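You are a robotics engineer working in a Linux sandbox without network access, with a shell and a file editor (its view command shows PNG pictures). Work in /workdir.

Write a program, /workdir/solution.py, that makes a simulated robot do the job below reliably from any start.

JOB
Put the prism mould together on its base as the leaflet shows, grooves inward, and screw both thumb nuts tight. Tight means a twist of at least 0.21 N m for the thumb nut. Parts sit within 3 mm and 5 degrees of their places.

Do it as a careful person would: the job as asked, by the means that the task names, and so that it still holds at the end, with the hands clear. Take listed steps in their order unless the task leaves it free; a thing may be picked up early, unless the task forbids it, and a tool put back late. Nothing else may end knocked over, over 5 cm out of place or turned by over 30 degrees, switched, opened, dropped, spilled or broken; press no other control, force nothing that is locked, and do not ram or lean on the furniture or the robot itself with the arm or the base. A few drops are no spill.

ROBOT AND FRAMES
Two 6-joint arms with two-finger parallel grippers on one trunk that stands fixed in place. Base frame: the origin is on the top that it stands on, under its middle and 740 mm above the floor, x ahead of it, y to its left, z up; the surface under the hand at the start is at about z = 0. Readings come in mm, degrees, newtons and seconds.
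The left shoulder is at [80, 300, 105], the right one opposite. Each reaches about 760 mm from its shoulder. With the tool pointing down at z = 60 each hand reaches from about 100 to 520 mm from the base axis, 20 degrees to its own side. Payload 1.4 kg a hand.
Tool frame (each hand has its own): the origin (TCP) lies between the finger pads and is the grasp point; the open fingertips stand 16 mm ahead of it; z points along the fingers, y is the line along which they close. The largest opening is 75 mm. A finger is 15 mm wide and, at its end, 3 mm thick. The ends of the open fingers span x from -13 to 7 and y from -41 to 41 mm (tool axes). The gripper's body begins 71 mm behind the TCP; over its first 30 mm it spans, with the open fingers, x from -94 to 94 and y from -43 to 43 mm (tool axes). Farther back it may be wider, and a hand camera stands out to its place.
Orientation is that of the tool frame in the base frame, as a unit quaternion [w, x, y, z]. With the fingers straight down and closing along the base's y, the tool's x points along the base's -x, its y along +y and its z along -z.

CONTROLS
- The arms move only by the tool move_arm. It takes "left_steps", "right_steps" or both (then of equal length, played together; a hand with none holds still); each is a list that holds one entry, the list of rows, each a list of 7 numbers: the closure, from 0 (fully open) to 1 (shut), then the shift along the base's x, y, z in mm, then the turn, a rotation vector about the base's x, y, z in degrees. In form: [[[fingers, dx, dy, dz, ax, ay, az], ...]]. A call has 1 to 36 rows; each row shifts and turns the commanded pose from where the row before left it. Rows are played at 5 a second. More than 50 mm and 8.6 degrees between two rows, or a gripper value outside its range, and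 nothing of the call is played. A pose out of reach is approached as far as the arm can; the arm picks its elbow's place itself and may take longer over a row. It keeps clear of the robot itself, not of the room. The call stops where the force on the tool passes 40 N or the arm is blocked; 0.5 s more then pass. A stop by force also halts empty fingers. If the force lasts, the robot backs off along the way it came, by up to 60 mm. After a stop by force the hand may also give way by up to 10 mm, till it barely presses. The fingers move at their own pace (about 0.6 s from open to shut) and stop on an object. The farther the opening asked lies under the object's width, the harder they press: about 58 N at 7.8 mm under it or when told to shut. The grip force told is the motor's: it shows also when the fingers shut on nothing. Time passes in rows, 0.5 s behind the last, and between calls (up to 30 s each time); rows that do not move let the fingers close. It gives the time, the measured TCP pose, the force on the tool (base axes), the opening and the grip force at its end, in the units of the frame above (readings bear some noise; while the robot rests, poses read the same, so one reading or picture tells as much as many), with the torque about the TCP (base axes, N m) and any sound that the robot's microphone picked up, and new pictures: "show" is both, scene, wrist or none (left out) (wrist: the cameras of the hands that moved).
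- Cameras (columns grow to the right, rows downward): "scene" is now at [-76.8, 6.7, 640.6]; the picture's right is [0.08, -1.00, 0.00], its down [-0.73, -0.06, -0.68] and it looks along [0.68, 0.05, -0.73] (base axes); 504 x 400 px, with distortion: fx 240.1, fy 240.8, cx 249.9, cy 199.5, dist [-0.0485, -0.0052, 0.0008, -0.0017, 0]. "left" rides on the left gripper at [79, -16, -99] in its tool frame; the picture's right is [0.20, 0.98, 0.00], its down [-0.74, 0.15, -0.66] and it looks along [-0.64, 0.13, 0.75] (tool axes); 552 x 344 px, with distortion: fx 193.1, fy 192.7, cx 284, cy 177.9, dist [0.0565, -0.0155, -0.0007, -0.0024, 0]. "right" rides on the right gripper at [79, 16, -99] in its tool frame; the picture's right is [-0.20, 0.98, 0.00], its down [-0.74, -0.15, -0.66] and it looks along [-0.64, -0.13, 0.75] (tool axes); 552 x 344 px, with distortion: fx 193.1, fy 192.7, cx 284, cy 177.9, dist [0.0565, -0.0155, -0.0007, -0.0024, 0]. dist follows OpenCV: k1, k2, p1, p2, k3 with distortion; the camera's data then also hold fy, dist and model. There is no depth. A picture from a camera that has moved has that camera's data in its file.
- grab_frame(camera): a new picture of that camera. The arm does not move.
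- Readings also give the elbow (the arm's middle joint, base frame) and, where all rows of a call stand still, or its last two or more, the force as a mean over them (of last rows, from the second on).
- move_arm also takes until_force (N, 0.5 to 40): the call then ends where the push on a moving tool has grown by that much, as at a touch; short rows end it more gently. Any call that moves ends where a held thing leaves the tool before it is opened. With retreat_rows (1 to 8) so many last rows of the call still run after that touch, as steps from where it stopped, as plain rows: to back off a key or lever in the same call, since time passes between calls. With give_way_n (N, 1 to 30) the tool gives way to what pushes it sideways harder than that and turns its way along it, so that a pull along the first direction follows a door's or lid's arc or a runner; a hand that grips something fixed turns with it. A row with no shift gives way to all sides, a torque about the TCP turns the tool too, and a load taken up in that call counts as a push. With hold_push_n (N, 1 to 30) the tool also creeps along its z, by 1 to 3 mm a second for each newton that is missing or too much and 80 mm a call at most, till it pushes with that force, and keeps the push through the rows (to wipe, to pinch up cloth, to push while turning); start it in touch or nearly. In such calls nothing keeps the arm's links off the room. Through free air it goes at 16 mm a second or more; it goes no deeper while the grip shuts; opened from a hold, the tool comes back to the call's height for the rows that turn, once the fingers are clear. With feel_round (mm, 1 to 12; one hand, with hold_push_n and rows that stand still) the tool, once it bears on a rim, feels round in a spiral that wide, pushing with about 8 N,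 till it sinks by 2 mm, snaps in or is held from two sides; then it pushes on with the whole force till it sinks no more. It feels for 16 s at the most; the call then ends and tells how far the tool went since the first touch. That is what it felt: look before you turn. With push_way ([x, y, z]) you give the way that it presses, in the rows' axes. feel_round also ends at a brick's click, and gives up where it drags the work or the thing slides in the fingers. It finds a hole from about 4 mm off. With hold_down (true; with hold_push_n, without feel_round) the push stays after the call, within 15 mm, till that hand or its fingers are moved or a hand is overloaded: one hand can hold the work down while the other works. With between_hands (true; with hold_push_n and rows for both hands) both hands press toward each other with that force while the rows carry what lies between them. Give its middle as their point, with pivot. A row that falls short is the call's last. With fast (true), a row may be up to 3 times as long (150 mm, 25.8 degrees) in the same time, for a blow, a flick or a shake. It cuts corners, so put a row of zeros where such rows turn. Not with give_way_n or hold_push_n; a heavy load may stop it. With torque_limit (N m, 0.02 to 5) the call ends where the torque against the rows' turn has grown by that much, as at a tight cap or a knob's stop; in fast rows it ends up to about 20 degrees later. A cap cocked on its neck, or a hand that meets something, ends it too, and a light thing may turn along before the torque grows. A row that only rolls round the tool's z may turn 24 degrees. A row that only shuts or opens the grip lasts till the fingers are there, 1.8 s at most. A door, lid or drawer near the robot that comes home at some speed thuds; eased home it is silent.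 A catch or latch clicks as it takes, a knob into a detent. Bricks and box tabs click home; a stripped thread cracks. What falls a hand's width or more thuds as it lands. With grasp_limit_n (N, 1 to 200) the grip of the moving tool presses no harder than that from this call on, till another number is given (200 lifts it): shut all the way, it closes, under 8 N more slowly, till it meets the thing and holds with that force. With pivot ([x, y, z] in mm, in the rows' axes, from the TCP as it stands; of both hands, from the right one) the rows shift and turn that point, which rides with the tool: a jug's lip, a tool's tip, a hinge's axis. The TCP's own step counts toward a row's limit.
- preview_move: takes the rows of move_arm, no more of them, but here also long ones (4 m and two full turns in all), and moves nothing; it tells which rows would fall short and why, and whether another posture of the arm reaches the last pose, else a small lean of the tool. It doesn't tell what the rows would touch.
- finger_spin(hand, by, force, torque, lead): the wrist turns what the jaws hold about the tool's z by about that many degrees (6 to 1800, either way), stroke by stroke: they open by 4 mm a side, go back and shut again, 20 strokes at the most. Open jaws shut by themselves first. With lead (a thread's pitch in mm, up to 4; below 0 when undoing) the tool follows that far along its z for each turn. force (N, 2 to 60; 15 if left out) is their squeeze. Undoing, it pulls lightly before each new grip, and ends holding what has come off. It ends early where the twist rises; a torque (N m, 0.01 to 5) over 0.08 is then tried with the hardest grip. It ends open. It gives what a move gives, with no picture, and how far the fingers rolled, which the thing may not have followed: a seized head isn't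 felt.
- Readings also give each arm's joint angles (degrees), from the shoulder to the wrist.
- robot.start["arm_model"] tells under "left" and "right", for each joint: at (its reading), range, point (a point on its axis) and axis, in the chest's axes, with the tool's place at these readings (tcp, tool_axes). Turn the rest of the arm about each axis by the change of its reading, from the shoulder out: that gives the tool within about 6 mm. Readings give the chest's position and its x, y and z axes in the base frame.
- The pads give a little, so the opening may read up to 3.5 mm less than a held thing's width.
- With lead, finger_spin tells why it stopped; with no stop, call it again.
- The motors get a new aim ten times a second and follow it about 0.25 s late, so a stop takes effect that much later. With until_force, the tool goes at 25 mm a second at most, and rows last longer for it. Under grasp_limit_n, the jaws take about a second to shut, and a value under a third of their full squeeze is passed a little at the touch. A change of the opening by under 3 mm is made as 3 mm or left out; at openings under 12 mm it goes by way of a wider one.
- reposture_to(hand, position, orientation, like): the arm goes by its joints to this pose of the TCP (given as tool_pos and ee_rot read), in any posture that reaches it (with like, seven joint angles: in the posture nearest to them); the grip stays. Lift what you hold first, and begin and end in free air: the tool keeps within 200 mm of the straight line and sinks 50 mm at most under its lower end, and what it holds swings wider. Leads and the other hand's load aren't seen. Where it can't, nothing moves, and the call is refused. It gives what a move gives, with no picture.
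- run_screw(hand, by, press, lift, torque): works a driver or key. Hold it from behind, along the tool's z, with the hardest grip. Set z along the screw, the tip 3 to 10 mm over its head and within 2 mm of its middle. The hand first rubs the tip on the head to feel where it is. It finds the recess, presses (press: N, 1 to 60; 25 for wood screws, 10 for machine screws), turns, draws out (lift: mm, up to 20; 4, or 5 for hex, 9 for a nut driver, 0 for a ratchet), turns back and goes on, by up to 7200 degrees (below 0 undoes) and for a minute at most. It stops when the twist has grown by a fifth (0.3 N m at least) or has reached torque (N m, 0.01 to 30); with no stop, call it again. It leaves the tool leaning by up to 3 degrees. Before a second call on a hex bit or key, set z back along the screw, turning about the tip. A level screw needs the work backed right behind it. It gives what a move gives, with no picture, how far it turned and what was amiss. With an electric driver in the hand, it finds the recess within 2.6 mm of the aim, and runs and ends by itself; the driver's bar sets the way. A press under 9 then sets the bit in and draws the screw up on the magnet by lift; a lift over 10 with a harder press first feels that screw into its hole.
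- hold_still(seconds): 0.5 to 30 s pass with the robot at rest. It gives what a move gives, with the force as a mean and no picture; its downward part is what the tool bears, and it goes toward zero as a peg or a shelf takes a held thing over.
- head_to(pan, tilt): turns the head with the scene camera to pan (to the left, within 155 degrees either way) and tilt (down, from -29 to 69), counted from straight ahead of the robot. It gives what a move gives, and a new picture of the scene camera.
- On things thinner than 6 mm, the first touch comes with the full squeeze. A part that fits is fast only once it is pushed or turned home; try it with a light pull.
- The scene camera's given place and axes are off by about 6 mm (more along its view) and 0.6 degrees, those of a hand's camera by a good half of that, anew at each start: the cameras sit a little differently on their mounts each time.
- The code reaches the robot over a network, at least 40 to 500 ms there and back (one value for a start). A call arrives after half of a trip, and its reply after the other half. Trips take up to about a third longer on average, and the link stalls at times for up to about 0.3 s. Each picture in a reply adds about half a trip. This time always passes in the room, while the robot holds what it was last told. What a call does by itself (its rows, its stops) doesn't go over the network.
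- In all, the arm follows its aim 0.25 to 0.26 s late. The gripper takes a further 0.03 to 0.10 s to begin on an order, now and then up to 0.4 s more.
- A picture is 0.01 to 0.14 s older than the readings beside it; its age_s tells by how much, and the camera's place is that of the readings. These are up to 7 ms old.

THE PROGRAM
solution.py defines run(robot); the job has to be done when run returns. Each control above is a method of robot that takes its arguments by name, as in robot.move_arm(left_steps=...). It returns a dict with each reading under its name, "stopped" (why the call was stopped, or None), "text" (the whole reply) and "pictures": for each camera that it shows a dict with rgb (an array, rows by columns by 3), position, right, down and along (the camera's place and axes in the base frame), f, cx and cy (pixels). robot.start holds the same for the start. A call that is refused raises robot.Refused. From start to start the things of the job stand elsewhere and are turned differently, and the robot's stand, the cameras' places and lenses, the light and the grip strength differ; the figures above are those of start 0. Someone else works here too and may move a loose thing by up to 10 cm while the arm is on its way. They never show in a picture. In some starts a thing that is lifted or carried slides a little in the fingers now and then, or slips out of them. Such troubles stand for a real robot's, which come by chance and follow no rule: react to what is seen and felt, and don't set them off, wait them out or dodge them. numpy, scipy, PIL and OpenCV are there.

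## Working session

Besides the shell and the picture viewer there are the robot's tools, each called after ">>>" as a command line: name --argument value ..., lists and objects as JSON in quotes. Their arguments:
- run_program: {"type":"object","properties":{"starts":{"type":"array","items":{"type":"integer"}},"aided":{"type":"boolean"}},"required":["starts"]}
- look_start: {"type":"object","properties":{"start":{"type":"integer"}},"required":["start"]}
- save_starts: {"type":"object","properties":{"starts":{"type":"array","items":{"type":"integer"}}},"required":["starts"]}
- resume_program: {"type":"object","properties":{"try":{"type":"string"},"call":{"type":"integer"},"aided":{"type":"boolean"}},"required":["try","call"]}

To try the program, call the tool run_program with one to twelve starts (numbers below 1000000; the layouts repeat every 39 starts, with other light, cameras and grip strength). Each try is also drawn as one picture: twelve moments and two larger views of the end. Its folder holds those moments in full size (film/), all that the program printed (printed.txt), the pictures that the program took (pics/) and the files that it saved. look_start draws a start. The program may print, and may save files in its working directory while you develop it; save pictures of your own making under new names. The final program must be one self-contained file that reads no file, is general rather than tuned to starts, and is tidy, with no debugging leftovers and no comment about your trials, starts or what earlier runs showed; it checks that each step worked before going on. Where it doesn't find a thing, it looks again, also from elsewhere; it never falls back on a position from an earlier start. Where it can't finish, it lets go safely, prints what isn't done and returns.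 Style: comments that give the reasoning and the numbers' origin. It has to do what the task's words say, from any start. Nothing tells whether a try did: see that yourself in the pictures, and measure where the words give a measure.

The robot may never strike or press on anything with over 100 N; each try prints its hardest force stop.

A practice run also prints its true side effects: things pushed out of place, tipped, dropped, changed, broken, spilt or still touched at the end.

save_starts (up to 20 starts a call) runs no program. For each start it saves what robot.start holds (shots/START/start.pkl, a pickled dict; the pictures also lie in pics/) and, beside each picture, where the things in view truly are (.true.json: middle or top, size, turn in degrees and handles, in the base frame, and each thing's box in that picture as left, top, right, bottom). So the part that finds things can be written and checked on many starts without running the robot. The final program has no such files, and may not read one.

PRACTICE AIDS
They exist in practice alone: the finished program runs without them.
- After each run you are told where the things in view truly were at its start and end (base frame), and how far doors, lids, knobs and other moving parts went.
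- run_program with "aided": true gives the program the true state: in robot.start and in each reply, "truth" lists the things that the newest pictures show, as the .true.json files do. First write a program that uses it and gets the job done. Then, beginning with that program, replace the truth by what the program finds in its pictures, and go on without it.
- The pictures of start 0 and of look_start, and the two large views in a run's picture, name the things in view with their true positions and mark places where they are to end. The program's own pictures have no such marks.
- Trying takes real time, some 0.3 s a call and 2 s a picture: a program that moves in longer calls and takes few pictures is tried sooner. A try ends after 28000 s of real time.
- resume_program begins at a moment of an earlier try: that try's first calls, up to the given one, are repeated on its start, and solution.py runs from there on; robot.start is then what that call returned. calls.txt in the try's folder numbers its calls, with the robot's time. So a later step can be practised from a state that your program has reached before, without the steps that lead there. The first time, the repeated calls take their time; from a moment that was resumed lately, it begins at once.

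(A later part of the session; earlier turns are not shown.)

```bash
cd /workdir; cat src/ca_search.py src/d_arm.py
```

```text
# ---------------------------------------------------------------------------- finding parts

# A part's top as pictures show it: the change across its rim, the score that its rim gets at least,
# and, as logarithms of ratios to the table's green, its least brightness and its range of red over blue.
Looks = namedtuple('Looks', 'count change score brightness tint')
LOOKS = {
    'base': Looks(1, (0, -2, 0), 0.55, -0.45, (-0.12, 0.12)),
    'hopper': Looks(1, (1, 0, 1), 0.6, -0.6, (-0.9, -0.25)),
    'plate': Looks(2, (0.7, 0, -0.7), 0.7, -0.45, (0.13, 0.4)),
    'wall': Looks(4, (0.7, 0, 0), 0.78, -0.1, (-0.15, 0.13)),
    'nut': Looks(2, (0.5, 0, -0.7), 0.7, -0.5, (0.45, 1.5)),
    'collar': Looks(2, (0.5, 0, 0), 0.8, 0.25, (-0.15, 0.2)),
}


class Search:
    """Looks all over the table, in one view, for parts whose places are unknown."""
    CELL = 2.0
    X, Y = np.meshgrid(np.arange(20, 540, CELL), np.arange(-560, 580, CELL))     # what the arms can reach

    def __init__(self, view):
        self.view = view
        rgb, free = self.plan(0)
        r, g, b = (rgb[free] + 1.0).T
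        self.table = np.median(rgb[free][(g * g > 1.22 * r * b) & (g > 60)], 0)

    def cover(self, things):
        """What a known part fills in the picture is no other part. Others may stand on the base, though."""
        for thing in things:
            for box in thing.shape.boxes[int(thing.kind == 'base'):]:
                self.view.block(carry(inv(self.view.camera.pose) @ thing.pose, corners(*box.T)), 1)

    def sample(self, points):
        """The picture's colours at a grid of world points, and which of these points are in view."""
        pixels = self.view.project(carry(inv(self.view.camera.pose), points))
        return cv2.remap(self.view.rgb, pixels.astype(np.float32), None, cv2.INTER_LINEAR), self.view.free(pixels)

    def plan(self, height):
        """The picture as it would be from straight above, if all things were that high."""
        return self.sample(np.dstack([self.X, self.Y, np.full_like(self.X, height)]))

    def compare(self, rgb):
        """Brightness and tint (see LOOKS) of colours, and whether they are about as green as the table."""
        r, g, b = np.moveaxis(np.log((rgb + 1.0) / self.table), -1, 0)
        return (r + g + b) / 3, r - b, (2 * g - r - b > -0.12) & (np.abs(r - b) < 0.3)

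    def around(self, shape, T, inset):
        """Compares the colours at a distance inside the rim of a part's top (negative: outside)."""
        return self.compare(self.sample(carry(T, shape.point[shape.top] + inset * shape.inward[shape.top])[None])[0])

    def outlines(self, shape, change):
        """Yields the scores and poses at which the rim of a shape's top shows in the plan, best first."""
        rim = shape.top[::1 + len(shape.top) // 70]
        points, reach = shape.point[rim], norm(shape.point[rim, :2], axis=1).max()
        rgb, free = self.plan(points[0, 2] + TRAY_FLOOR / 2)
        maps, pad = EdgeMaps(channels_of(rgb), ~free, other=0), int(reach / self.CELL) + 2
        # What is hidden counts as a third of an edge, so a part may be hidden in part but not wholly.
        maps = [np.pad(np.where(free, maps[(sector, *change)], 0.33), pad) for sector in range(16)]
        best, yaws = np.zeros((2, *free.shape))
        for yaw in np.arange(0, shape.period, 5 / reach / RAD):     # steps that move its ends by 5 mm
            R, score = turn((0, 0, yaw)), 0
            for (u, v, _), k in zip(np.round(points @ R.T / self.CELL).astype(int) + pad, sectors(shape.inward[rim] @ R.T)):
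                score += maps[k][v:v + free.shape[0], u:u + free.shape[1]]
            yaws[score > best], best = yaw, np.maximum(score, best)
        smooth = cv2.GaussianBlur(best, (0, 0), 1)       # has its peaks in the middle of flat tops
        while True:
            k = np.unravel_index(smooth.argmax(), smooth.shape)
            T = upright(self.X[k], self.Y[k], TRAY_FLOOR / 2, yaws[k])
            yield best[k] / len(rim), T
            away = np.abs(carry(inv(T), np.dstack([self.X, self.Y, self.X])))[..., :2]
            smooth[(away < np.abs(points[:, :2]).max(0) + 10).all(2)] = 0

    def find(self, kind):
        """Yields the poses of parts of this kind, the clearest first, on the table or in a tray."""
        shape, looks = SHAPES[kind], LOOKS[kind]
        for score, T in itertools.islice(self.outlines(shape, looks.change), 25):
            brightness, tint, _ = map(np.median, self.around(shape, T, 2.5))
            beside, _, green = self.around(shape, T, -12)
            if (score > looks.score and brightness > looks.brightness and looks.tint[0] < tint < looks.tint[1]
                    and np.percentile(beside, 70) < 0.3):        # brighter than that is the leaflet's paper
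                yield upright(*T[:2, 3], 0 if kind == 'base' or green.mean() > 0.6 else TRAY_FLOOR, yaw_of(T))

    def meeting_place(self):
        """A bare spot between the arms. Nearer than 130 mm to the mast, the robot won't let a hand go."""
        room = self.CELL * cv2.distanceTransform(cv2.medianBlur(np.uint8(self.compare(self.plan(0)[0])[2]), 5), cv2.DIST_L2, 3)
        worth = np.minimum(room, 40) - 0.3 * np.abs(self.X - 150) - 0.1 * np.abs(self.Y) - 99 * (self.X < 130)
        k = np.unravel_index(worth.argmax(), worth.shape)
        return upright(self.X[k], self.Y[k])

# ---------------------------------------------------------------------------- the arms

JOINTS = [0, 1, 3, 4, 5, 6]     # the third of the seven joint readings is a dummy
SHOULDER, WRIST = 1, 3          # pitch joints; the wrist's limit bounds the reach with fingers down
NO_LOAD = np.zeros(3), 0.0      # centre in tool axes, weight in newtons


class Arm:
    """One arm: where its tool truly is, and how to get it to a true pose in spite of its friction."""

    # Per joint, from comparing readings with pictures of the base.
    OFFSET = (0.8, 0.8, 1.2, 3.0, 3.0, 2.5)             # spread of the constant reading errors
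    WANDER = np.array([0.05, 0.06, 0.08, 0.12, 0.12, 0.12])      # the part that changes with posture
    FLEX = np.array([0.47, 0.08, 0.02, 0.11, 0.08, 0.11])        # share of its lag that the reading doesn't show
    FRICTION = (0.55, 1.3, 1.1, 0.8, 0.85, 0.65)        # how far a moving joint trails its aim
    STICTION = np.array([0.15, 0.5, 0.4, 0.4, 0.25, 0.2])       # a shorter step may not break it loose
    COMPLIANCE = np.array([0.7, 0.7, 0.65, 7, 7.5, 7])  # degrees that it yields to a load of 1 N m

    def __init__(self, robot, name, belief):
        self.robot, self.name, self.belief = robot, name, belief
        start = robot.start
        model, chest = start['arm_model'][name], np.array(start['chest position'])
        self.home, self.range = np.array(model['at'])[JOINTS], np.array(model['range'])[JOINTS]
        self.points, self.axes = np.array(model['point'])[JOINTS] + chest, np.array(model['axis'])[JOINTS]
        self.axes /= norm(self.axes, axis=1, keepdims=True)
        self.home_pose = pose(np.array(model['tcp']) + chest, turn(turn_vector(np.array(model['tool_axes']).T)))
        self.side = np.sign(self.points[0, 1])
        self.clockwise = np.sign(self.axes[5] @ self.home_pose[:3, 2])      # the sense of the last joint

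        self.offset, self.shift = belief.add(self.OFFSET), belief.add((10, 10, 8))
        self.sag, self.flex = belief.add((0.4, 0.4, 0.4)), belief.add((0.05, 0.02, 0.02, 0.03, 0.03, 0.03))
        self.wander = belief.add(self.WANDER)

        self.reading = self.aim = self.read_joints(start)
        self.joints, self.lag = self.reading, np.zeros(6)
        self.opening, self.closure = start[name + '_grip_width'], 0.0
        self.held, self.load, self.idle_twist = None, NO_LOAD, 0.1
        # A joint rests anywhere in a band about its aim. Its middle and half width are learnt on the way.
        self.band = np.c_[np.zeros(6), self.FRICTION]
        self.band_doubt = np.tile(np.diag([0.2 ** 2, 0.2 ** 2]), (6, 1, 1))

        mount = inv(self.read_pose(start)) @ camera_pose(start['pictures'][name])
        self.camera = Thing(belief, 'camera', mount, (3.3, 2.2, 3.3, 0.3, 0.3, 0.3), self)
        self.fingers = Thing(belief, 'fingers', np.eye(4), np.zeros(6), self, finger_shape(np.sign(mount[1, 3])))

    # ---- kinematics

    def forward(self, q):
        """Tool poses for a stack of joint angles, and their Jacobians at the tool."""
        q = np.atleast_2d(q)
        R, p = np.tile(np.eye(3), (len(q), 1, 1)), np.zeros((len(q), 3))
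        points, axes = [], []
        for point, axis, angle in zip(self.points, self.axes, (q - self.home).T):
            points.append(R @ point + p)
            axes.append(R @ axis)
            R = R @ turn(np.outer(angle, axis))
            p = points[-1] - R @ point
        T = np.tile(np.eye(4), (len(q), 1, 1))
        T[:, :3, :3], T[:, :3, 3] = R @ self.home_pose[:3, :3], R @ self.home_pose[:3, 3] + p
        axes, levers = np.stack(axes, 2), T[:, :3, 3:] - np.stack(points, 2)
        return T, np.concatenate([np.cross(axes, levers, axis=1) * RAD, axes], 1)

    def inverse(self, goals, q, lean=False):
        """Joint angles for a stack of poses. With `lean`, the tool tilts where the wrist would hit its limit."""
        q = np.tile(q, (len(goals), 1)) if np.ndim(q) == 1 else q.copy()
        for _ in range(40):
            T, J = self.forward(q)
            error = np.c_[goals[:, :3, 3] - T[:, :3, 3], turn_vector(goals[:, :3, :3] @ T[:, :3, :3].transpose(0, 2, 1))]
            step = np.linalg.solve(J, error[..., None])[..., 0]
            if lean:
                way = np.linalg.solve(J, np.c_[np.zeros((len(q), 3)), J[:, 3:, WRIST]][..., None])[..., 0]
                excess = q[:, WRIST] + step[:, WRIST] - self.limits()[WRIST, 1] - self.errors(self.belief.x, q)[:, WRIST] + 0.5
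                step -= way * (np.maximum(excess, 0) / way[:, WRIST])[:, None]
            q += step * np.minimum(1, 15 / (np.abs(step).max(1, keepdims=True) + 1e-9))
            if np.abs(step).max() < 2e-3:
                break
        return q

    def limits(self):
        """The robot refuses aims within 2 degrees of a limit, and the aim runs ahead by the friction."""
        return self.range + (3.8, -3.8)

    def weight_levers(self, q):
        """Lever of the hand's weight about the three pitch joints, in units of 300 mm."""
        return self.forward(q)[1][:, 2, 1:4] / (300 * RAD)

    def errors(self, x, q):
        """True joint angles minus `joints`, for a stack of postures."""
        errors = np.tile(x[self.offset] + x[self.wander] + x[self.flex] * self.lag, (len(np.atleast_2d(q)), 1))
        errors[:, 1:4] += x[self.sag] * self.weight_levers(q)
        return errors

    def frame(self, x):
        """The tool's true pose for state x, and how that moves with x (see Thing.frame)."""
        (T,), (J,) = self.forward(self.joints + self.errors(x, self.joints))
        T[:3, 3] += x[self.shift]
        J, G = twist_map(T[:3, 3]) @ J, np.zeros((6, len(x)))
        G[:, self.offset] = G[:, self.wander] = J
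        G[:, self.flex], G[:, self.sag] = J * self.lag, J[:, 1:4] * self.weight_levers(self.joints)
        G[:3, self.shift] = np.eye(3)
        return T, G

    @property
    def pose(self):
        return self.frame(self.belief.x)[0]

    def joints_for(self, poses, lean=False):
        """The values of `joints` that put the tool truly at these poses."""
        x = self.belief.x
        q = self.inverse(pose(-x[self.shift]) @ np.array(poses), self.joints, lean)
        q[:, 5] = (q[:, 5] + 180) % 360 - 180
        return q - self.errors(x, q)

    def poses_at(self, q):
        return pose(self.belief.x[self.shift]) @ self.forward(q + self.errors(self.belief.x, q))[0]

    def room(self, poses):
        """For each pose, how many degrees the joint nearest to its limit has left (negative: out of reach)."""
        q, limits = self.joints_for(poses), self.limits()
        room = np.minimum(q - limits[:, 0], limits[:, 1] - q).min(1)
        return np.where(norm((self.poses_at(q) - poses)[:, :3, 3], axis=1) < 1, room, -99)

    # ---- readings

    def read_pose(self, reply):
        w, *xyz = reply[self.name + '_ee_rot']
        return pose(reply[self.name + '_tool_pos'], Rotation.from_quat([*xyz, w]).as_matrix())

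    def read_joints(self, reply):
        """Joint readings come in steps of 0.1 degrees, 0.7 mm at the tool; the pose reading refines them."""
        q = np.array(reply[self.name + '_joint angles'])[JOINTS]
        (T,), (J,) = self.forward(q)
        return q + np.linalg.solve(J.T @ J + np.eye(6), J.T @ step_between(T, self.read_pose(reply)))

    def take_in(self, reply):
        self.reply, self.opening = reply, reply[self.name + '_grip_width']
        self.reading = self.read_joints(reply)
        lag = self.reading - self.aim
        joints = self.reading + self.FLEX * lag
        keep = np.exp(-norm(joints - self.joints) / 50)
        jolt = np.hypot(0.01, 0.06 * np.minimum(np.abs(lag - self.lag), 1))
        self.belief.loosen(self.wander, np.hypot(self.WANDER * np.sqrt(1 - keep ** 2), jolt), keep)
        self.band_doubt += np.diag([0.02 ** 2 + (1 - keep) * 0.15 ** 2, 0.01 ** 2 + (1 - keep) * 0.07 ** 2])
        self.joints, self.lag = joints, lag

    def middle(self, q):
        """For a stack of postures, how far from them the aim must lie to carry the load and push no way."""
        T, J = self.forward(q)
        centre, weight = self.load
        lift = J[:, 2] / RAD + np.cross(J[:, 3:].transpose(0, 2, 1), (T[:, :3, :3] @ centre)[:, None])[..., 2]
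        return self.band[:, 0] + self.COMPLIANCE * weight * lift / 1000

    def learn_band(self, heading, shortfall):
        """A joint that has just moved freely has stopped at the trailing edge of its band."""
        for j in np.flatnonzero(heading):
            h, P = np.array([1, heading[j]]), self.band_doubt[j]
            gain = P @ h / (h @ P @ h + 0.13 ** 2)
            self.band[j] += gain * np.clip(shortfall[j], -0.7, 0.7)
            self.band_doubt[j] = P - np.outer(gain, h @ P)

    # ---- moving

    def send(self, aims, rest=1, **options):
        """Plays joint aims as rows of move_arm. Gives False if a torque limit ended that early."""
        poses, rows = self.forward(np.array([self.aim, *aims]))[0], []
        for a, b in zip(poses, poses[1:]):
            step = step_between(a, b)
            n = int(max(norm(step[:3]) / 48, norm(step[3:]) / 8.3)) + 1      # a row may be 50 mm, 8.6 degrees
            rows += [[self.closure, *(step / n).tolist()]] * n
        rows += [[self.closure, 0, 0, 0, 0, 0, 0]] * rest
        for i in range(0, len(rows), 36):
            reply = self.robot.move_arm(**{self.name + '_steps': [rows[i:i + 36]]}, **options)
            stop = reply['stopped'] or 'out of reach' in reply['text'] and 'a pose was out of reach'
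            if stop:
                print('STOP', self.name, stop, reply[self.name + '_torque'], reply[self.name + '_joint angles'])
                self.find_aim(reply)
                if 'torque_limit' in options and 'torque' in stop:
                    return False
                raise Trouble(stop)
        self.aim = aims[-1] if len(aims) else self.aim
        self.take_in(reply)
        return True

    def find_aim(self, reply):
        """After a stop the robot's aim isn't known, so it is set anew to where the arm stands."""
        self.aim = self.read_joints(reply) + self.band[:, 0]
        self.aim = self.aim.clip(*(self.range + (2.5, -2.5)).T)
        T = self.forward(self.aim)[0][0]
        *xyz, w = Rotation.from_matrix(T[:3, :3]).as_quat().tolist()
        self.take_in(self.robot.reposture_to(hand=self.name, position=T[:3, 3].tolist(), orientation=[w, *xyz],
                                             like=reply[self.name + '_joint angles']))

    def follow(self, path, free=True, **options):
        """Leads the joints along `path`, aiming ahead of each by its friction.

        A joint left at the edge of its band slips on later, so in `free` air the aim ends in the middle.
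        """
        start = at = turned_at = self.joints
        heading, aims = np.zeros(6), []
        for q, middle in zip(path, self.middle(np.array(path))):
            way = np.where(np.abs(q - at) > 0.02, np.sign(q - at), 0)
            turned_at = np.where(way * heading < 0, at, turned_at)
            heading, at = np.where(way, way, heading), np.where(way, q, at)
            aims.append(at + middle + heading * self.band[:, 1])
        aims += [aims[-1]] + [at + middle] * free
        done = self.send(np.clip(aims, *(self.range + (2.2, -2.2)).T), rest=0, **options)
        if done and free:
            moved = np.abs(at - turned_at) > np.where(turned_at == start, self.STICTION, 0.45)
            self.learn_band(heading * moved, at - self.joints)
        self.last = at - start, at - self.joints
        return done

    def line(self, start, goal, speed):
        """Joint angles along a straight line between two true poses."""
        step = step_between(start, goal)
        return self.joints_for([nudge(start, step * u) for u in easing(max(norm(step[:3]), 4 * norm(step[3:])), speed)], True)

    def swing(self, start, goal, speed):
        """Joint angles between two true poses, each joint turning evenly, so none passes its limit."""
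        a, b = self.joints_for([start, goal], True)
        return a + np.outer(easing(np.max(np.abs(b - a) * (6, 6, 6, 4, 4, 4)), speed), b - a)

    def move(self, goal, speed=100.0, free=True):
        return self.follow(self.line(self.pose, goal, speed), free)

    def inch(self, goal, point, reach, hover, tolerance):
        """A short move after which `sink` would take `point` (tool axes) exactly where `goal` puts it.

        Friction makes every joint that is set moving stop about 0.1 degrees off, so only those are
        moved that gain more than they risk. `reach` is how far the load sticks out from the point.
        Gives False, without moving, if that is so within `tolerance` at about `hover` above the goal.
        """
        wanted, J = self.joints_for([goal], True)[0] - self.joints, self.jacobian(point)
        sideways = (J - np.outer(J[:, SHOULDER], J[2] / J[2, SHOULDER])) * np.c_[[1, 1, 0, 0.5, 0.5, 0.05 + reach * RAD]]
        best, lowest = np.zeros(6), norm(sideways @ wanted) ** 2
        if lowest > tolerance ** 2:
            lowest = np.inf
            for chosen in map(np.array, itertools.product((False, True), repeat=6)):
                if chosen.any() and not chosen[SHOULDER]:
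                    step = np.zeros(6)
                    step[chosen] = np.linalg.lstsq(sideways[:, chosen], sideways @ wanted, rcond=None)[0]
                    cost = norm(sideways @ (wanted - step)) ** 2 + norm(sideways * chosen * np.hypot(0.1, 0.04 * step)) ** 2
                    if cost < lowest and step[WRIST] <= max(self.limits()[WRIST, 1] - self.joints[WRIST], 0):
                        best, lowest = step, cost
        too_low = hover - J[2] @ (best - wanted)
        if abs(too_low) > 2:
            best[SHOULDER] = too_low / J[2, SHOULDER]
        if best.any():
            # A step too short to break a joint loose gets a run-up.
            run_up = self.joints - np.sign(best) * 0.5 * (np.abs(best) < self.STICTION)
            self.follow([run_up] * (2 if (run_up != self.joints).any() else 0) + [self.joints + best / 2, self.joints + best])
        return bool(best.any())

    def sink(self, point, depth):
        """Lowers `point` by the shoulder alone: however that joint sticks and slips, the way is the same."""
        step = np.eye(6)[SHOULDER] * -depth / self.jacobian(point)[2, SHOULDER]
        self.follow(self.joints + np.outer((0.25, 0.5, 0.75, 1), step), free=False)

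    def roll(self, angle):
        """Turns the aim clockwise about the fingers, leaving their push on what they hold as it is."""
        self.send(self.inverse(self.forward(self.aim)[0] @ upright(yaw=angle), self.aim))

    def twist(self):
        """The clockwise torque, in N m, that the hand is read to exert about the vertical."""
        return self.reply[self.name + '_torque'][2]

    def jacobian(self, point):
        (T,), (J,) = self.forward(self.joints)
        return np.vstack([J[:3] + np.cross(J[3:].T, T[:3, :3] @ point).T * RAD, J[3:]])

    def picture(self):
        """A picture from the hand's camera, with readings of the same moment."""
        reply = self.robot.move_arm(show='wrist', **{self.name + '_steps': [[[self.closure, 0, 0, 0, 0, 0, 0]]]})
        self.take_in(reply)
        return reply['pictures'][self.name]

    def relax(self):
        """Moves the aim to the middle of the band, so that the arm neither creeps nor pushes."""
        self.send(self.joints + self.middle(self.joints), rest=0)

    def set_opening(self, opening, **options):
        self.closure = float(np.clip(1 - opening / FULL_OPENING, 0, 1))
        self.send([], rest=2, **options)


def camera_pose(picture):
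    return pose(picture['position'], turn(turn_vector(np.c_[picture['right'], picture['down'], picture['along']])))



def easing(length, speed):
    """Shares of a way, one for each row of 0.2 s, that start and end gently."""
    n = int(np.ceil(length / (0.2 * speed) * 1.3 + 0.01))
    u = np.arange(1, n + 1) / n
    return u - 0.5 * np.sin(2 * np.pi * u) / (2 * np.pi)
```

```bash
cd /workdir; sed -n 1,280p src/f_job.py
```

```text
# ---------------------------------------------------------------------------- ways to hold a part

def grip(x, y, z, yaw, lean):
    """A tool pose in a part's frame; `lean` tilts the hand toward its camera's side."""
    return upright(x, y, z, yaw) @ FINGERS_DOWN @ pose(rotation=turn((0, -lean, 0)))


def bar_grips(shifts, leans, x=0.0, top=WALL_HEIGHT, yaws=(0,)):
    """Grips across a bar, 8 mm under its top and shifted along it toward the camera, with costs."""
    return [(upright(x, yaw=yaw) @ grip(-shift, 0, top - 8, 0, lean), cost + abs(lean - leans[0]) / 10)
            for yaw in yaws for shift, cost in shifts.items() for lean in leans]


class Handling:
    def __init__(self, weight, width, spare, grips, turns, entry, end=(0, 0, 0)):
        self.weight = weight    # from how far it pulls the arm down
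        self.width = width      # between the pads
        self.spare = spare      # room left on each side while the fingers go down over it
        self.grips = grips      # tool poses in the part's frame, with costs
        self.turns = turns      # turns about its upright axis that leave it the same
        self.entry = entry      # how far above its seat it meets what guides it
        self.end = end          # one of the two points of its underside that have to go in


ANY_TURN = range(0, 360, 10)
HANDLING = {
    # The fingers must pass beside the stud, so a plate is held 17 mm past its middle.
    'plate': Handling(7.2, 12, 9, bar_grips({-17: 0, 45: 4}, (0, -5, 5, 10, 15, 20), yaws=(0, 180)), [0], FENCE_TOP - BASE_TOP, (95, 0, 0)),
    # Held toward the camera, a wall shows it the end that goes into the groove.
    'wall': Handling(5.2, 10, 9, bar_grips({20: 0, 10: 0.5, 30: 0.5, 0: 1.5}, (5, 0, 10, 15, 20, 25, 30)), [0, 180], WALL_HEIGHT, (83, 0, 0)),
    'hopper': Handling(5.5, 5, 9, bar_grips({15: 0, 0: 0.5, 30: 1}, (20, 10, 15, 25, 30, 35, 40), 25, HOPPER_HEIGHT, (90, -90)),
                       [0, 180], STUD_TOP - BASE_TOP - WALL_HEIGHT, (0, STUD_Y, 0)),
    # The fingertips stand 16 mm ahead of the tool's origin, so they end 3 mm above a ring's underside.
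    'collar': Handling(0.5, 22, 8, [(grip(0, 0, 20, 0, lean), lean / 10) for lean in (0, 10, 20)], ANY_TURN,
                       STUD_TOP - BASE_TOP - WALL_HEIGHT - EAR_HEIGHT),
    'nut': Handling(0.7, 27.5, 8, [(grip(0, 0, 19, 0, 0), 0)], ANY_TURN,
                    STUD_TOP - BASE_TOP - WALL_HEIGHT - EAR_HEIGHT - COLLAR_HEIGHT - THREAD),
}

# What may have happened to a thing since it was last seen (see View.correct).
PUSHED = (6, 6, 0, 0, 0, 3)             # on the table
SLID = (4, 0.1, 4, 0.3, 4, 0.3)         # between the pads, in tool axes
SHIFTED = (4, 2, 3, 1.5, 2, 1)          # on the base
TWIST = 0.33            # N m above what is read while the nut runs free: the 0.21 asked, and room for error
ROUND_NUT = 44.0        # the opening at which the fingers go round a nut
NUT_SEAT = BASE_TOP + WALL_HEIGHT + EAR_HEIGHT + COLLAR_HEIGHT
MAST = corners([0], [0], range(0, 300, 20))     # the robot keeps its hands about 55 mm from this line
SCREWED = (0, 0, 3, 0, 0, 0)            # on a stud
PLAY = (0.6, 0.6, 0.02, 0.1, 0.1, 0.3)  # what a seat leaves open


# ---------------------------------------------------------------------------- the job

class Job:
    def __init__(self, robot):
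        self.robot, self.belief = robot, Belief()
        self.left, self.right = self.arms = [Arm(robot, name, self.belief) for name in ('left', 'right')]
        self.scene = Thing(self.belief, 'camera', camera_pose(robot.start['pictures']['scene']), (5, 4, 5, 0.4, 0.4, 0.4))
        self.parts = [Thing(self.belief, kind, np.eye(4), np.zeros(6)) for kind in LOOKS for _ in range(LOOKS[kind].count)]
        self.base, self.lost = self.parts[0], set(self.parts)
        self.placed, self.origins = {}, {}      # the parts by their steps; where each was taken from
        self.out, self.meeting_place = set(self.arms), None       # the arms that are not parked
        for arm in self.arms:
            View(robot.start['pictures'][arm.name], arm.camera, []).correct([[arm.fingers]])

    @property
    def things(self):
        """The parts whose places are known."""
        return [part for part in self.parts if part not in self.lost and part.parent not in self.lost]

    def other(self, arm):
        return self.right if arm is self.left else self.left

    # ---- seeing

    def view(self, arm):
        view = View(arm.picture(), arm.camera, self.things)
        for piece in gripper_pieces(arm.opening):
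            view.block(carry(inv(arm.camera.local), piece), 3)
        return view

    def look(self, arm, jolts=()):
        """Takes a picture with this hand and corrects the belief; gives the things that it showed."""
        for thing in self.things:
            if thing.parent is None:
                self.belief.loosen(thing.slot, (0.05, 0.05, 0, 0, 0, 0.02))
        mould = [self.base, *self.placed.values()]
        groups = [mould] + [[thing] for thing in self.things if thing not in mould]
        groups = [group for group in groups if norm(group[0].pose[:2, 3] - arm.pose[:2, 3]) < 160 + 40 * (group is mould)]
        if arm.opening > FULL_OPENING - 0.6 and arm.closure == 0:
            groups.append([arm.fingers])
        return self.view(arm).correct(groups, jolts)

    def see(self, arm, jolts):
        """A look that has to show all these things."""
        found = self.look(arm, jolts)
        for thing in jolts:
            if thing not in found or thing.marks > 15 and thing.match < 0.45:
                if thing.parent is self.base and thing not in self.placed.values():
                    self.lost.add(thing)
                raise Trouble(f'the {thing.kind} is not where it was expected')

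    def search(self, view):
        """Takes up those of the lost parts that this view shows."""
        search, b = Search(view), self.belief
        search.cover(self.things)
        for kind in LOOKS:
            for part, T in zip([part for part in self.parts if part in self.lost and part.kind == kind], search.find(kind)):
                if part is self.base:       # it looks the same both ways round, but the parts on it are counted from one end
                    T = T @ upright(yaw=180 * (T[:3, 0] @ part.pose[:3, 0] < 0))
                elif self.base not in self.lost and (np.abs((inv(self.base.pose) @ T)[:2, 3]) < BASE_SIZE).all():
                    T = lifted(T, BASE_TOP - T[2, 3])
                self.lost.remove(part)
                view.things = self.things
                part.put(T, (4, 4, 0, 0, 0, 2))
                if kind == 'plate':
                    view.face(part)
                # Fitted from a wide doubt, its place gets tied to the camera's error.
                b.loosen(part.slot, (15, 15, 0.02 if part is self.base else 0.3, 0.01, 0.01, 0))
                b.x, b.P = view.fit([part], b.x, (2.5, 2))[:2]
                b.loosen(part.slot, (1.5, 1.5, 0, 0, 0, 0.7))
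                search.cover(self.things)
                print('found', kind, part.pose[:3, 3], round(yaw_of(part.pose), 1))
        return search

    def survey(self):
        """Finds all loose parts afresh, with the arms out of the way; the hands look for what stays hidden."""
        self.park(*self.arms)
        self.lost |= {part for part in self.parts if part.parent is None}
        picture = self.robot.grab_frame(camera='scene')['pictures']['scene']
        self.meeting_place = self.search(View(picture, self.scene, self.things)).meeting_place()
        for arm in self.arms:
            if self.base not in self.lost:      # the base's known shape shows how far the arm's readings are off
                self.look_from(arm, self.base.pose @ upright(-30, 60 * arm.side))
                self.see(arm, {self.base: PUSHED})
        for pan, arm in itertools.product((0, -45, 45, -75), self.arms):
            if self.lost:
                self.look_from(arm, self.beside(arm, pan))
                self.look(arm)
                self.search(self.view(arm))
        if self.lost:
            raise Trouble('not found: ' + ', '.join(sorted(part.kind for part in self.lost)))

    def look_from(self, arm, spot):
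        self.park(self.other(arm))
        arm.closure = 0.0
        self.travel(arm, lifted(spot, 135) @ FINGERS_DOWN)

    # ---- keeping clear

    def clearance(self, arm, poses, opening, without=None, load=None):
        """Distance, at each tool pose, between the hand (with its load) and the other parts' edges."""
        housing = carry(arm.camera.local, corners((-21, 21), (-21, 21), (-25, 0)))
        pieces = gripper_pieces(opening) + [housing]
        if load:
            pieces += [carry(load.local, corners(*box.T)) for box in load.shape.boxes]
        hulls = [np.unique(ConvexHull(piece).equations.round(3), axis=0) for piece in pieces]
        others = [thing for thing in self.things if thing not in (without, load)]
        points = np.vstack([MAST] + [carry(thing.pose, thing.shape.point[::2]) for thing in others])
        radii = np.concatenate([np.full(len(MAST), 55.0)] + [np.abs(thing.shape.radius[::2]) for thing in others])
        result = []
        for T in poses:
            near = norm(points - T[:3, 3], axis=1) < 190
            local = carry(inv(T), points[near])
            result.append(min(((local @ hull[:, :3].T + hull[:, 3]).max(1) - radii[near]).min(initial=99) for hull in hulls))
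        return np.array(result)

    def travel(self, arm, goal):
        """Goes up, across and down to `goal`, as low as leaves 15 mm of room on the way across."""
        start = arm.pose
        for height in np.arange(max(start[2, 3], goal[2, 3]), 260, 10):
            a, b = lifted(start, height - start[2, 3]), lifted(goal, height - goal[2, 3])
            across = arm.swing(a, b, 200)
            if self.clearance(arm, arm.poses_at(across), arm.opening, load=arm.held).min() > 15:
                break
        self.out.add(arm)
        arm.follow([*arm.line(start, a, 100), *across, *arm.line(b, goal, 100)])

    def beside(self, arm, pan):
        """A spot on the table near the arm's foot, turned outward by `pan` from straight ahead."""
        return pose(arm.points[0] * (1, 1, 0)) @ upright(yaw=pan * arm.side) @ upright(215)

    def park(self, *arms):
        """Swings the hands out to their own sides, where they hide little and are in no one's way."""
        for arm in arms:
            if arm in self.out:
                self.travel(arm, lifted(self.beside(arm, 45), 135) @ FINGERS_DOWN)
                self.out.remove(arm)

    # ---- choosing a grip

    def strain(self, arm, part, poses, rise, opening):
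        """Cost of working at each tool pose: joints near their limits, the hand near other things."""
        poses = np.array(poses)
        room = np.minimum(arm.room(poses), arm.room(lifted(poses, rise)))
        cost = np.maximum(4 - room, 0) + 10 * np.maximum(-room, 0)
        gap = self.clearance(arm, poses[room > -6], opening, without=part)
        cost[room > -6] += 0.5 * np.maximum(6 - gap, 0) + 5 * np.maximum(1.5 - gap, 0)
        return cost + np.abs(arm.joints_for(poses)[:, 5]) / 100

    def choose(self, arm, part, goal, rise):
        """The grip, and the turns of the part and of its goal, with which both ends are easiest."""
        how, costs = HANDLING[part.kind], []
        for T, up, spare in ((part.pose, 45, how.spare), (goal, rise, 3)):
            poses = [T @ upright(yaw=yaw) @ hold for hold, _ in how.grips for yaw in how.turns]
            costs.append(self.strain(arm, part, poses, up, how.width + 2 * spare).reshape(len(how.grips), -1))
        total = costs[0].min(1) + costs[1].min(1) + [cost for _, cost in how.grips]
        k = total.argmin()
        print('choose', arm.name, part.kind, k, costs[0][k].min(), costs[1][k].min())
        over = part.shape.boxes[:, 1, 2].max() - how.grips[k][0][2, 3] + 16
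        return Plan(total[k], arm, how.grips[k][0], over, how.turns[costs[0][k].argmin()], how.turns[costs[1][k].argmin()])

    # ---- picking up

    def grasp(self, arm, part, force=200):
        arm.set_opening(0, grasp_limit_n=force)
        print('  closed', arm.opening, arm.reply[arm.name + '_grip_force'])
        if not -4 < arm.opening - HANDLING[part.kind].width < 2:
            raise Trouble(f'the fingers closed to {arm.opening:.0f} mm on the {part.kind}')

    def hover(self, part, plan):
        """Goes over a part and finds it from close by. Gives False if it faces the other way than planned."""
        arm, b = plan.arm, self.belief
        part.anchor = part.anchor @ upright(yaw=plan.pick_turn)
        self.park(self.other(arm))
        arm.closure = 0.0
        self.travel(arm, lifted(part.pose @ plan.hold, plan.over + 35))
        if part.kind in ('plate', 'wall'):      # pushed lengthwise, most of its edges would still match
            along = np.r_[25 * part.local[:2, 0], np.zeros(4)]
            b.P[part.slot, part.slot] += np.outer(along, along)
        self.see(arm, {part: PUSHED})
        return not (part.kind == 'plate' and self.view(arm).face(part))

    def pick(self, part, plan):
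        how, arm, hold, over = HANDLING[part.kind], plan.arm, plan.hold, plan.over
        arm.closure = 1 - (how.width + 2 * how.spare) / FULL_OPENING
        arm.move(lifted(part.pose @ hold, over + 6), speed=60)
        self.see(arm, {part: PUSHED})
        arm.move(part.pose @ hold, speed=50)
        self.see(arm, {part: PUSHED})
        for _ in range(4):
            if not arm.inch(part.pose @ hold, np.zeros(3), 40, hover=0, tolerance=1.0):
                break
        print('  grasp miss', step_between(arm.pose, part.pose @ hold))
        self.grasp(arm, part)
        if part.parent is None:
            self.origins[part] = part.pose
        # The pads centre it and square it up; along them it stays as it stood.
        part.hand_over(arm, (0.4, 3, 0.3, 2, 0.3, 2))
        part.constrain(inv(hold), (99, 0.3, 99, 0.6, 99, 0.4))
        arm.held, arm.load = part, (carry(part.local, (0, 0, part.shape.boxes[:, 1, 2].max() / 2)), how.weight)
        arm.band_doubt[:, 0, 0] += (0.03 * how.weight) ** 2
        arm.move(lifted(arm.pose, 25), speed=50)
        self.see(arm, {part: SLID})
        print('  held', step_between(inv(hold), part.local), arm.reply[arm.name + '_force'])

    # ---- putting down

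    def heights(self, part, goal):
        """How far the two ends of the part's underside are above their places."""
        ends = np.outer((1, -1), HANDLING[part.kind].end)
        return (carry(part.pose, ends) - carry(goal, ends))[:, 2]

    def over(self, arm, goal, height):
        """The tool pose that has the held part at `height` above its goal."""
        return lifted(goal, height) @ inv(arm.held.local)

    def line_up(self, arm, goal, entry):
        """Inches the held part over the mouth of its seat; gives how far that shifted it."""
        part, before = arm.held, arm.held.pose
        for tolerance in (0.5, 0.5, 0.5, 0.6, 0.6, 0.7, 0.7, 0.8, 0.9, 1.0):
            if not arm.inch(self.over(arm, goal, entry), part.local[:3, 3], norm(HANDLING[part.kind].end), 5, tolerance):
                break
            print('     inch', step_between(lifted(goal, entry), part.pose), 'step', arm.last[0], 'short', arm.last[1])
        return norm(step_between(before, part.pose)[:3])

    def insert(self, arm, part, seat):
        """Lowers the held part into its seat, a function that gives its pose on the base."""
        how = HANDLING[part.kind]
```

```bash
cd /workdir; sed -n 281,545p src/f_job.py; cat devrun.py
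```

```text
        jolts = {self.base: PUSHED, part: SLID}

        def goal():
            return self.base.pose @ seat()

        aside = upright(15, -12 * np.sign(seat()[1, 3])) if part.kind == 'plate' else np.eye(4)
        self.travel(arm, self.over(arm, self.base.pose @ aside @ seat(), how.entry + 28))
        self.belief.loosen(part.slot, (0.7, 0.1, 0.7, 0.2, 0.7, 0.1))
        self.see(arm, jolts)
        arm.move(self.over(arm, goal(), how.entry + 7), speed=40)
        for attempt in range(5):
            for _ in range(4):
                self.see(arm, jolts)
                print('  align', step_between(lifted(goal(), how.entry), part.pose), 'short', arm.last[1])
                if self.line_up(arm, goal(), how.entry) < 3:
                    break
            arm.sink(part.local[:3, 3], self.heights(part, goal()).mean() - how.entry + 4)
            print('  touch', step_between(lifted(goal(), how.entry), part.pose))
            arm.move(self.over(arm, goal(), how.entry - 13), speed=25, free=False)
            self.belief.loosen(self.base.slot, (0.3, 0.3, 0, 0, 0, 0.1))
            self.belief.loosen(part.slot, (0.3, 0.1, 0.3, 0.3, 0.5, 0.2))
            self.see(arm, jolts)
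            print('  entered', self.heights(part, goal()) - how.entry, step_between(goal(), part.pose), arm.reply[arm.name + '_force'])
            if self.heights(part, goal()).max() < how.entry - 4.5:
                break
            arm.move(self.over(arm, goal(), how.entry + 8), speed=40, free=False)
            arm.relax()
        else:
            raise Trouble(f'the {part.kind} does not go in')
        if not self.lower(arm, goal()):
            raise Trouble(f'the {part.kind} does not go down to its seat')
        self.belief.loosen(self.base.slot, (0.5, 0.5, 0, 0, 0, 0.2))
        self.let_go(arm)
        part.put(seat(), PLAY, self.base)
        self.see(arm, {self.base: PUSHED, part: SHIFTED})
        miss = step_between(seat(), part.local)
        print('  placed', miss, part.match)
        if norm(miss[:2]) > 3 or abs(miss[2]) > 3.5 or norm(miss[3:]) > 5:
            raise Trouble(f'the {part.kind} does not sit in its place')

    def lower(self, arm, goal):
        """Lets the held part down till it stands at its goal. The soft arm presses with 0.7 N per mm beyond it."""
        part = arm.held
        for depth in (4, 10, 18):
            arm.move(self.over(arm, goal, -depth), speed=40, free=False)
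            print('  down', self.heights(part, goal), step_between(goal, part.pose), arm.reply[arm.name + '_force'])
            if self.heights(part, goal).max() < 2:
                return True
        return self.heights(part, goal).max() < 5

    def let_go(self, arm):
        part = arm.held
        part.hand_over(None, (0.5, 0.5, 0.5, 0.5, 0.5, 0.3))
        arm.held, arm.load = None, NO_LOAD
        arm.relax()
        arm.set_opening(HANDLING[part.kind].width + 8)
        arm.band_doubt[:, 0, 0] += (0.03 * HANDLING[part.kind].weight) ** 2
        arm.move(lifted(arm.pose, 35), speed=50)

    def set_down(self, arm, spot):
        """Stands the held part on the table."""
        part = arm.held
        self.travel(arm, self.over(arm, spot, 25))
        self.look(arm, {part: SLID})
        arm.move(self.over(arm, spot, 6), speed=40)
        self.lower(arm, spot)
        self.let_go(arm)
        part.put(upright(*part.pose[:2, 3], spot[2, 3], yaw_of(part.pose)), (2, 2, 0.02, 0.01, 0.01, 1))

    # ---- screwing

    def arc(self, arm, nut, step=7.5):
        """Joint angles, `step` degrees apart, for the longest clockwise turn that the hand can make about a nut."""
        centre = upright(*nut.pose[:2, 3], NUT_SEAT + 18)
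        poses = np.array([centre @ upright(yaw=yaw) @ FINGERS_DOWN for yaw in np.arange(0, 360, step)])
        q, fits = arm.joints_for(poses), arm.room(poses) > 0.5
        order = np.argsort(arm.clockwise * q[:, 5])
        runs = [list(run) for ok, run in itertools.groupby(order, lambda i: fits[i]) if ok]
        path = q[max(runs, key=len, default=[])]
        if len(path) * step < 45:
            raise Trouble('a nut is out of reach')
        return path

    def reach_round(self, arm, nut):
        """Puts the open fingers round a nut on its stud."""
        arm.closure = 1 - ROUND_NUT / FULL_OPENING
        self.park(self.other(arm))
        self.travel(arm, lifted(arm.poses_at(self.arc(arm, nut)[:1])[0], 35))
        self.see(arm, {self.base: PUSHED, nut: SCREWED})
        arm.move(arm.poses_at(self.arc(arm, nut)[:1])[0], speed=40)

    def wind_back(self, arm, nut):
        """Takes the open fingers round the nut to where a stroke begins, and centres them."""
        path = self.arc(arm, nut)
        arm.follow([*path[arm.clockwise * (path[:, 5] - arm.joints[5]) < 0][::-1], path[0]])
        self.see(arm, {self.base: PUSHED, nut: SCREWED})
        for _ in range(3):
            if not arm.inch(arm.poses_at(self.arc(arm, nut)[:1])[0], np.zeros(3), 0, hover=0, tolerance=1.5):
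                break
        print('  stroke', len(path), 'nut', nut.local[2, 3], 'off', step_between(arm.pose, nut.pose)[:3])

    def end_stroke(self, arm, nut, start):
        """Lets go of the nut, which has followed the last joint since that stood at `start`; gives the angle."""
        angle = arm.clockwise * (arm.joints[5] - start)
        nut.anchor = lifted(nut.anchor, -angle / 360 * PITCH)
        self.belief.loosen(nut.slot, (0.05, 0.05, 0.2, 0, 0, 0))
        arm.closure = 1 - ROUND_NUT / FULL_OPENING
        arm.relax()
        return angle

    def run_down(self, side):
        """Screws a nut down to just above its collar.

        Tightened alone, it would tip the hopper about the end plate and lift the other ear off.
        """
        arm, nut = self.left if side > 0 else self.right, self.placed['nut', side]
        self.reach_round(arm, nut)
        idle = []
        for _ in range(40):
            self.wind_back(arm, nut)
            left = nut.local[2, 3] - NUT_SEAT - 0.8
            if left < 0.2:
                arm.idle_twist = np.median(idle or [arm.idle_twist])
                return
            if len(idle) > 6 and left > THREAD - 2:
                break
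            self.grasp(arm, nut, 20)
            start = arm.joints[5]
            if arm.follow(self.arc(arm, nut)[:int(left / PITCH * 360 / 7.5) + 1], free=False, torque_limit=0.3):
                idle.append(arm.twist())
            print('    w', arm.opening, arm.reply[arm.name + '_force'], arm.reply[arm.name + '_torque'], arm.lag)
            self.end_stroke(arm, nut, start)
        raise Trouble('a nut does not go down its thread')

    def tighten(self, arm, nut):
        """Turns a nut till it resists, then on in small steps till it takes the twist; gives the angle."""
        turned = 0
        self.reach_round(arm, nut)
        for _ in range(8):
            self.wind_back(arm, nut)
            self.grasp(arm, nut)
            start, twist = arm.joints[5], 0
            # The stop comes a quarter of a second late, so this is slow; 15 degrees are kept for the steps.
            arm.follow(self.arc(arm, nut, 2.5)[:-6], free=False, torque_limit=0.3)
            for k in range(9):
                arm.roll(1.5)       # the soft wrist makes 0.15 N m of that
                twist = arm.twist() - arm.idle_twist
                print('    twist', twist, arm.lag, arm.joints[5])
                if twist > TWIST or k >= 3 and twist < 0.08:
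                    break
            turned += self.end_stroke(arm, nut, start)
            if twist > TWIST:
                arm.move(lifted(arm.pose, 35), speed=50)
                if abs(nut.local[2, 3] - NUT_SEAT) > 2.5:
                    raise Trouble('a nut has jammed before reaching its collar')
                return turned
        raise Trouble('a nut does not get tight')

    # ---- the steps

    def seat(self, step):
        """Where the part of this step belongs, in the base's frame."""
        kind, where = step
        if kind == 'plate':         # its grooves, on its -y side, face the middle
            return upright(0, where * PLATE_Y, BASE_TOP, 90 - 90 * where)
        if kind == 'wall':          # between the grooves' floors, as the plates truly stand in their holders
            a, b = (carry(self.placed['plate', side].local, (where * side, -2, 0)) for side in (1, -1))
            return upright(*(a + b)[:2] / 2, BASE_TOP, np.arctan2(a[1] - b[1], a[0] - b[0]) / RAD)
        below = {'hopper': 0, 'collar': EAR_HEIGHT, 'nut': EAR_HEIGHT + COLLAR_HEIGHT + THREAD}[kind]
        return upright(0, where * STUD_Y, BASE_TOP + WALL_HEIGHT + below)

    def fetch(self, step):
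        """Picks up a part for this step with a hand that can also put it in; gives the plan."""
        kind, _ = step
        goal, rise = self.base.pose @ self.seat(step), HANDLING[kind].entry + 12
        loose = [part for part in self.things if part.kind == kind and part not in self.placed.values()]
        part = min(loose, key=lambda part: norm(part.pose[:2, 3] - goal[:2, 3]))
        for _ in range(3):
            plan = min((self.choose(arm, part, goal, rise) for arm in self.arms), key=lambda plan: plan.cost)
            direct = plan.cost < 12
            if not direct and kind in ('collar', 'nut') and norm((part.pose - self.meeting_place)[:2, 3]) > 30:
                # Neither hand reaches both the part and its seat, so it is passed on by way of the table.
                plan = min((self.choose(arm, part, self.meeting_place, 30) for arm in self.arms), key=lambda plan: plan.cost)
                self.hover(part, plan)
                self.pick(part, plan)
                self.set_down(plan.arm, self.meeting_place @ upright(yaw=plan.seat_turn))
            elif plan.cost > 60:
                break
            elif self.hover(part, plan):
                self.pick(part, plan)
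                return part, plan
        raise Trouble(f'no hand can take the {kind} to its place')

    def place(self, step):
        print('STEP', step)
        part, plan = self.fetch(step)
        self.insert(plan.arm, part, lambda: self.seat(step) @ upright(yaw=plan.seat_turn))
        self.placed[step] = part

    def recover(self):
        """Empties the hands and takes them up out of the way."""
        for arm in self.arms:
            part = arm.held
            if part and arm.opening > HANDLING[part.kind].width - 4.5:
                self.set_down(arm, self.origins[part])
            elif part:
                part.put(part.pose, np.zeros(6))
                self.lost.add(part)
                arm.held, arm.load = None, NO_LOAD
            elif arm.closure == 1:
                arm.set_opening(min(arm.opening + 16, FULL_OPENING))
            if arm in self.out:
                arm.move(lifted(arm.pose, max(125 - arm.pose[2, 3], 5)), speed=60)

    def persist(self, action):
        """Does a step; after a trouble it looks at everything afresh and tries again."""
        for attempt in range(6):
            try:
                if attempt or self.lost:
                    self.recover()
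                    self.survey()
                return action()
            except (Trouble, self.robot.Refused) as trouble:
                print('Trouble:', trouble)
        raise Trouble('six attempts have failed')

    def tighten_both(self):
        """Tightening the second nut may ease the first, so that is tried again."""
        for arm in (self.left, self.right, self.left):
            print('TIGHT', arm.name, self.tighten(arm, self.placed['nut', arm.side]))

    def steps(self):
        for step in STEPS:
            yield f'put the {step[0]} at {step[1]} in its place', partial(self.place, step)
            if step[0] == 'nut':
                yield f'screw the nut at {step[1]} down', partial(self.run_down, step[1])
        yield 'tighten both nuts', self.tighten_both

    def assemble(self):
        steps = list(self.steps())
        try:
            while steps:
                self.persist(steps[0][1])
                steps.pop(0)
        except Trouble:
            print('Not done:', '; '.join(name for name, _ in steps))
        for _ in range(3):
            try:
                self.recover()
                return self.park(*self.arms)
            except (Trouble, self.robot.Refused) as trouble:
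                print('Trouble:', trouble)


# `over` is the lift from the grip that puts the fingertips level with the part's top.
Plan = namedtuple('Plan', 'cost arm hold over pick_turn seat_turn')
STEPS = [('plate', 1), ('plate', -1), *(('wall', x) for x in GROOVES[::-1]), ('hopper', 0),
         ('collar', -1), ('collar', 1), ('nut', -1), ('nut', 1)]


def run(robot):
    Job(robot).assemble()
"""dev wrapper: logging, truth"""
import main, pickle, time, traceback, re, os, copy, sys, io, builtins
from main import *
from dv import *
LOG=[None]; OUT=[]
def log(*a):
    s=' '.join(map(str,a)); LOG[0].write(s+'\n'); LOG[0].flush()
    if re.match('Trouble|Not done|Traceback',s): builtins.print('c%d'%JOB[0].robot.n,s[:150] if s[:5]!='Trace' else s[-500:])
main.print=log
class Rec:
    def __init__(s,r): s._r=r; s.start=r.start; s.Refused=r.Refused; s.n=0; s.truth=r.start.get('truth'); s.t=0; s.log=[]
    def __getattr__(s,k):
        f=getattr(s._r,k)
        def g(**kw):
            r=f(**kw); s.n+=1; s.t=r.get('t',s.t)
            if r.get('truth'): s.truth=r['truth']
            s.log.append((k,kw,{a:b for a,b in r.items() if a!='pictures'}))
            t=[l for l in r['text'].split('\n') if not re.match(r'(t:|left_|right_|chest|head|left joints|right joints|picture|truth|stops so far)',l)]
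            if t and k!='grab_frame': log('   TEXT',s.n,k,str(t)[:400])
            return r
        return g
N=[0]; JOB=[None]
class P(pickle.Pickler):
    def persistent_id(s,o):
        if isinstance(o,Rec): return 'robot'
        if isinstance(o,Shape):
            for k,v in SHAPES.items():
                if v is o: return k
        if isinstance(o,dict) and 'rgb' in o and 'along' in o: return 'none'
class U(pickle.Unpickler):
    robot=None
    def persistent_load(s,k): return s.robot if k=='robot' else SHAPES.get(k)
def snapshot(job):
    f=io.BytesIO(); P(f).dump(job); return f.getvalue()
def restore(b,robot=None):
    u=U(io.BytesIO(b)); u.robot=robot; return u.load()
_correct=View.correct
def correct(self,groups,*a,**k):
    job=JOB[0]; wanted=[t for g in groups for t in g]
    if job is None: return _correct(self,groups,*a,**k)
    n=N[0]; N[0]+=1; arm=self.camera.parent; ix=lambda t: job.parts.index(t) if t in job.parts else -1
    pickle.dump(dict(job=snapshot(job),arm=arm and arm.name,ids=[[ix(t) for t in g] for g in groups],jolts={ix(t):j for t,j in dict((a and a[0]) or {}).items()},rgb=cv2.imencode('.png',self.rgb)[1],focal=self.focal,centre=self.centre,dist=self.dist,call=job.robot.n,truth=job.robot.truth),open('looks/%03d.pkl'%n,'wb'))
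    pre=self.camera.pose; f=_correct(self,groups,*a,**k); d=step_between(pre,self.camera.pose)
    if wanted:
        self.last=lastfit(self,wanted); cv2.imwrite('looks/%03d.jpg'%n,draw(self,2)[...,::-1],[1,90])
    log('    [%d c%d t%.0f %s] %s | %s'%(n,job.robot.n,job.robot.t,arm.name[0] if arm else 's',d.round(1),' '.join('%s%d:%.2f'%(t.kind[0].upper() if t.parent is arm else t.kind[0],t.marks,t.match) for t in wanted if t.marks>9)))
    return f
View.correct=correct
_persist=Job.persist; K=[0]
def persist(self,action):
    pickle.dump(dict(job=snapshot(self),call=self.robot.n),open('looks/step_%d.pkl'%K[0],'wb')); log('CALL',self.robot.n,'t',self.robot.t,'step',K[0]); K[0]+=1
    _persist(self,action)
    log('   truth',[t for t in truth_things(self.robot.truth or []) if t[0]=='base' or abs(t[2]-60)<150])
Job.persist=persist
def go(robot,body=None,resume=None):
    os.makedirs('looks',exist_ok=True); r=Rec(robot); t0=time.time(); LOG[0]=open('dev.txt','w')
    try:
        if resume:
            d=pickle.load(open(resume,'rb')); job=restore(d['job'],r); r.n=d['call']
        else: job=Job(r)
        JOB[0]=job; (body or Job.assemble)(job)
    except Exception: log(traceback.format_exc())
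    pickle.dump(r.log,open('log.pkl','wb'))
    log('real s',time.time()-t0,'cpu',time.process_time())
```

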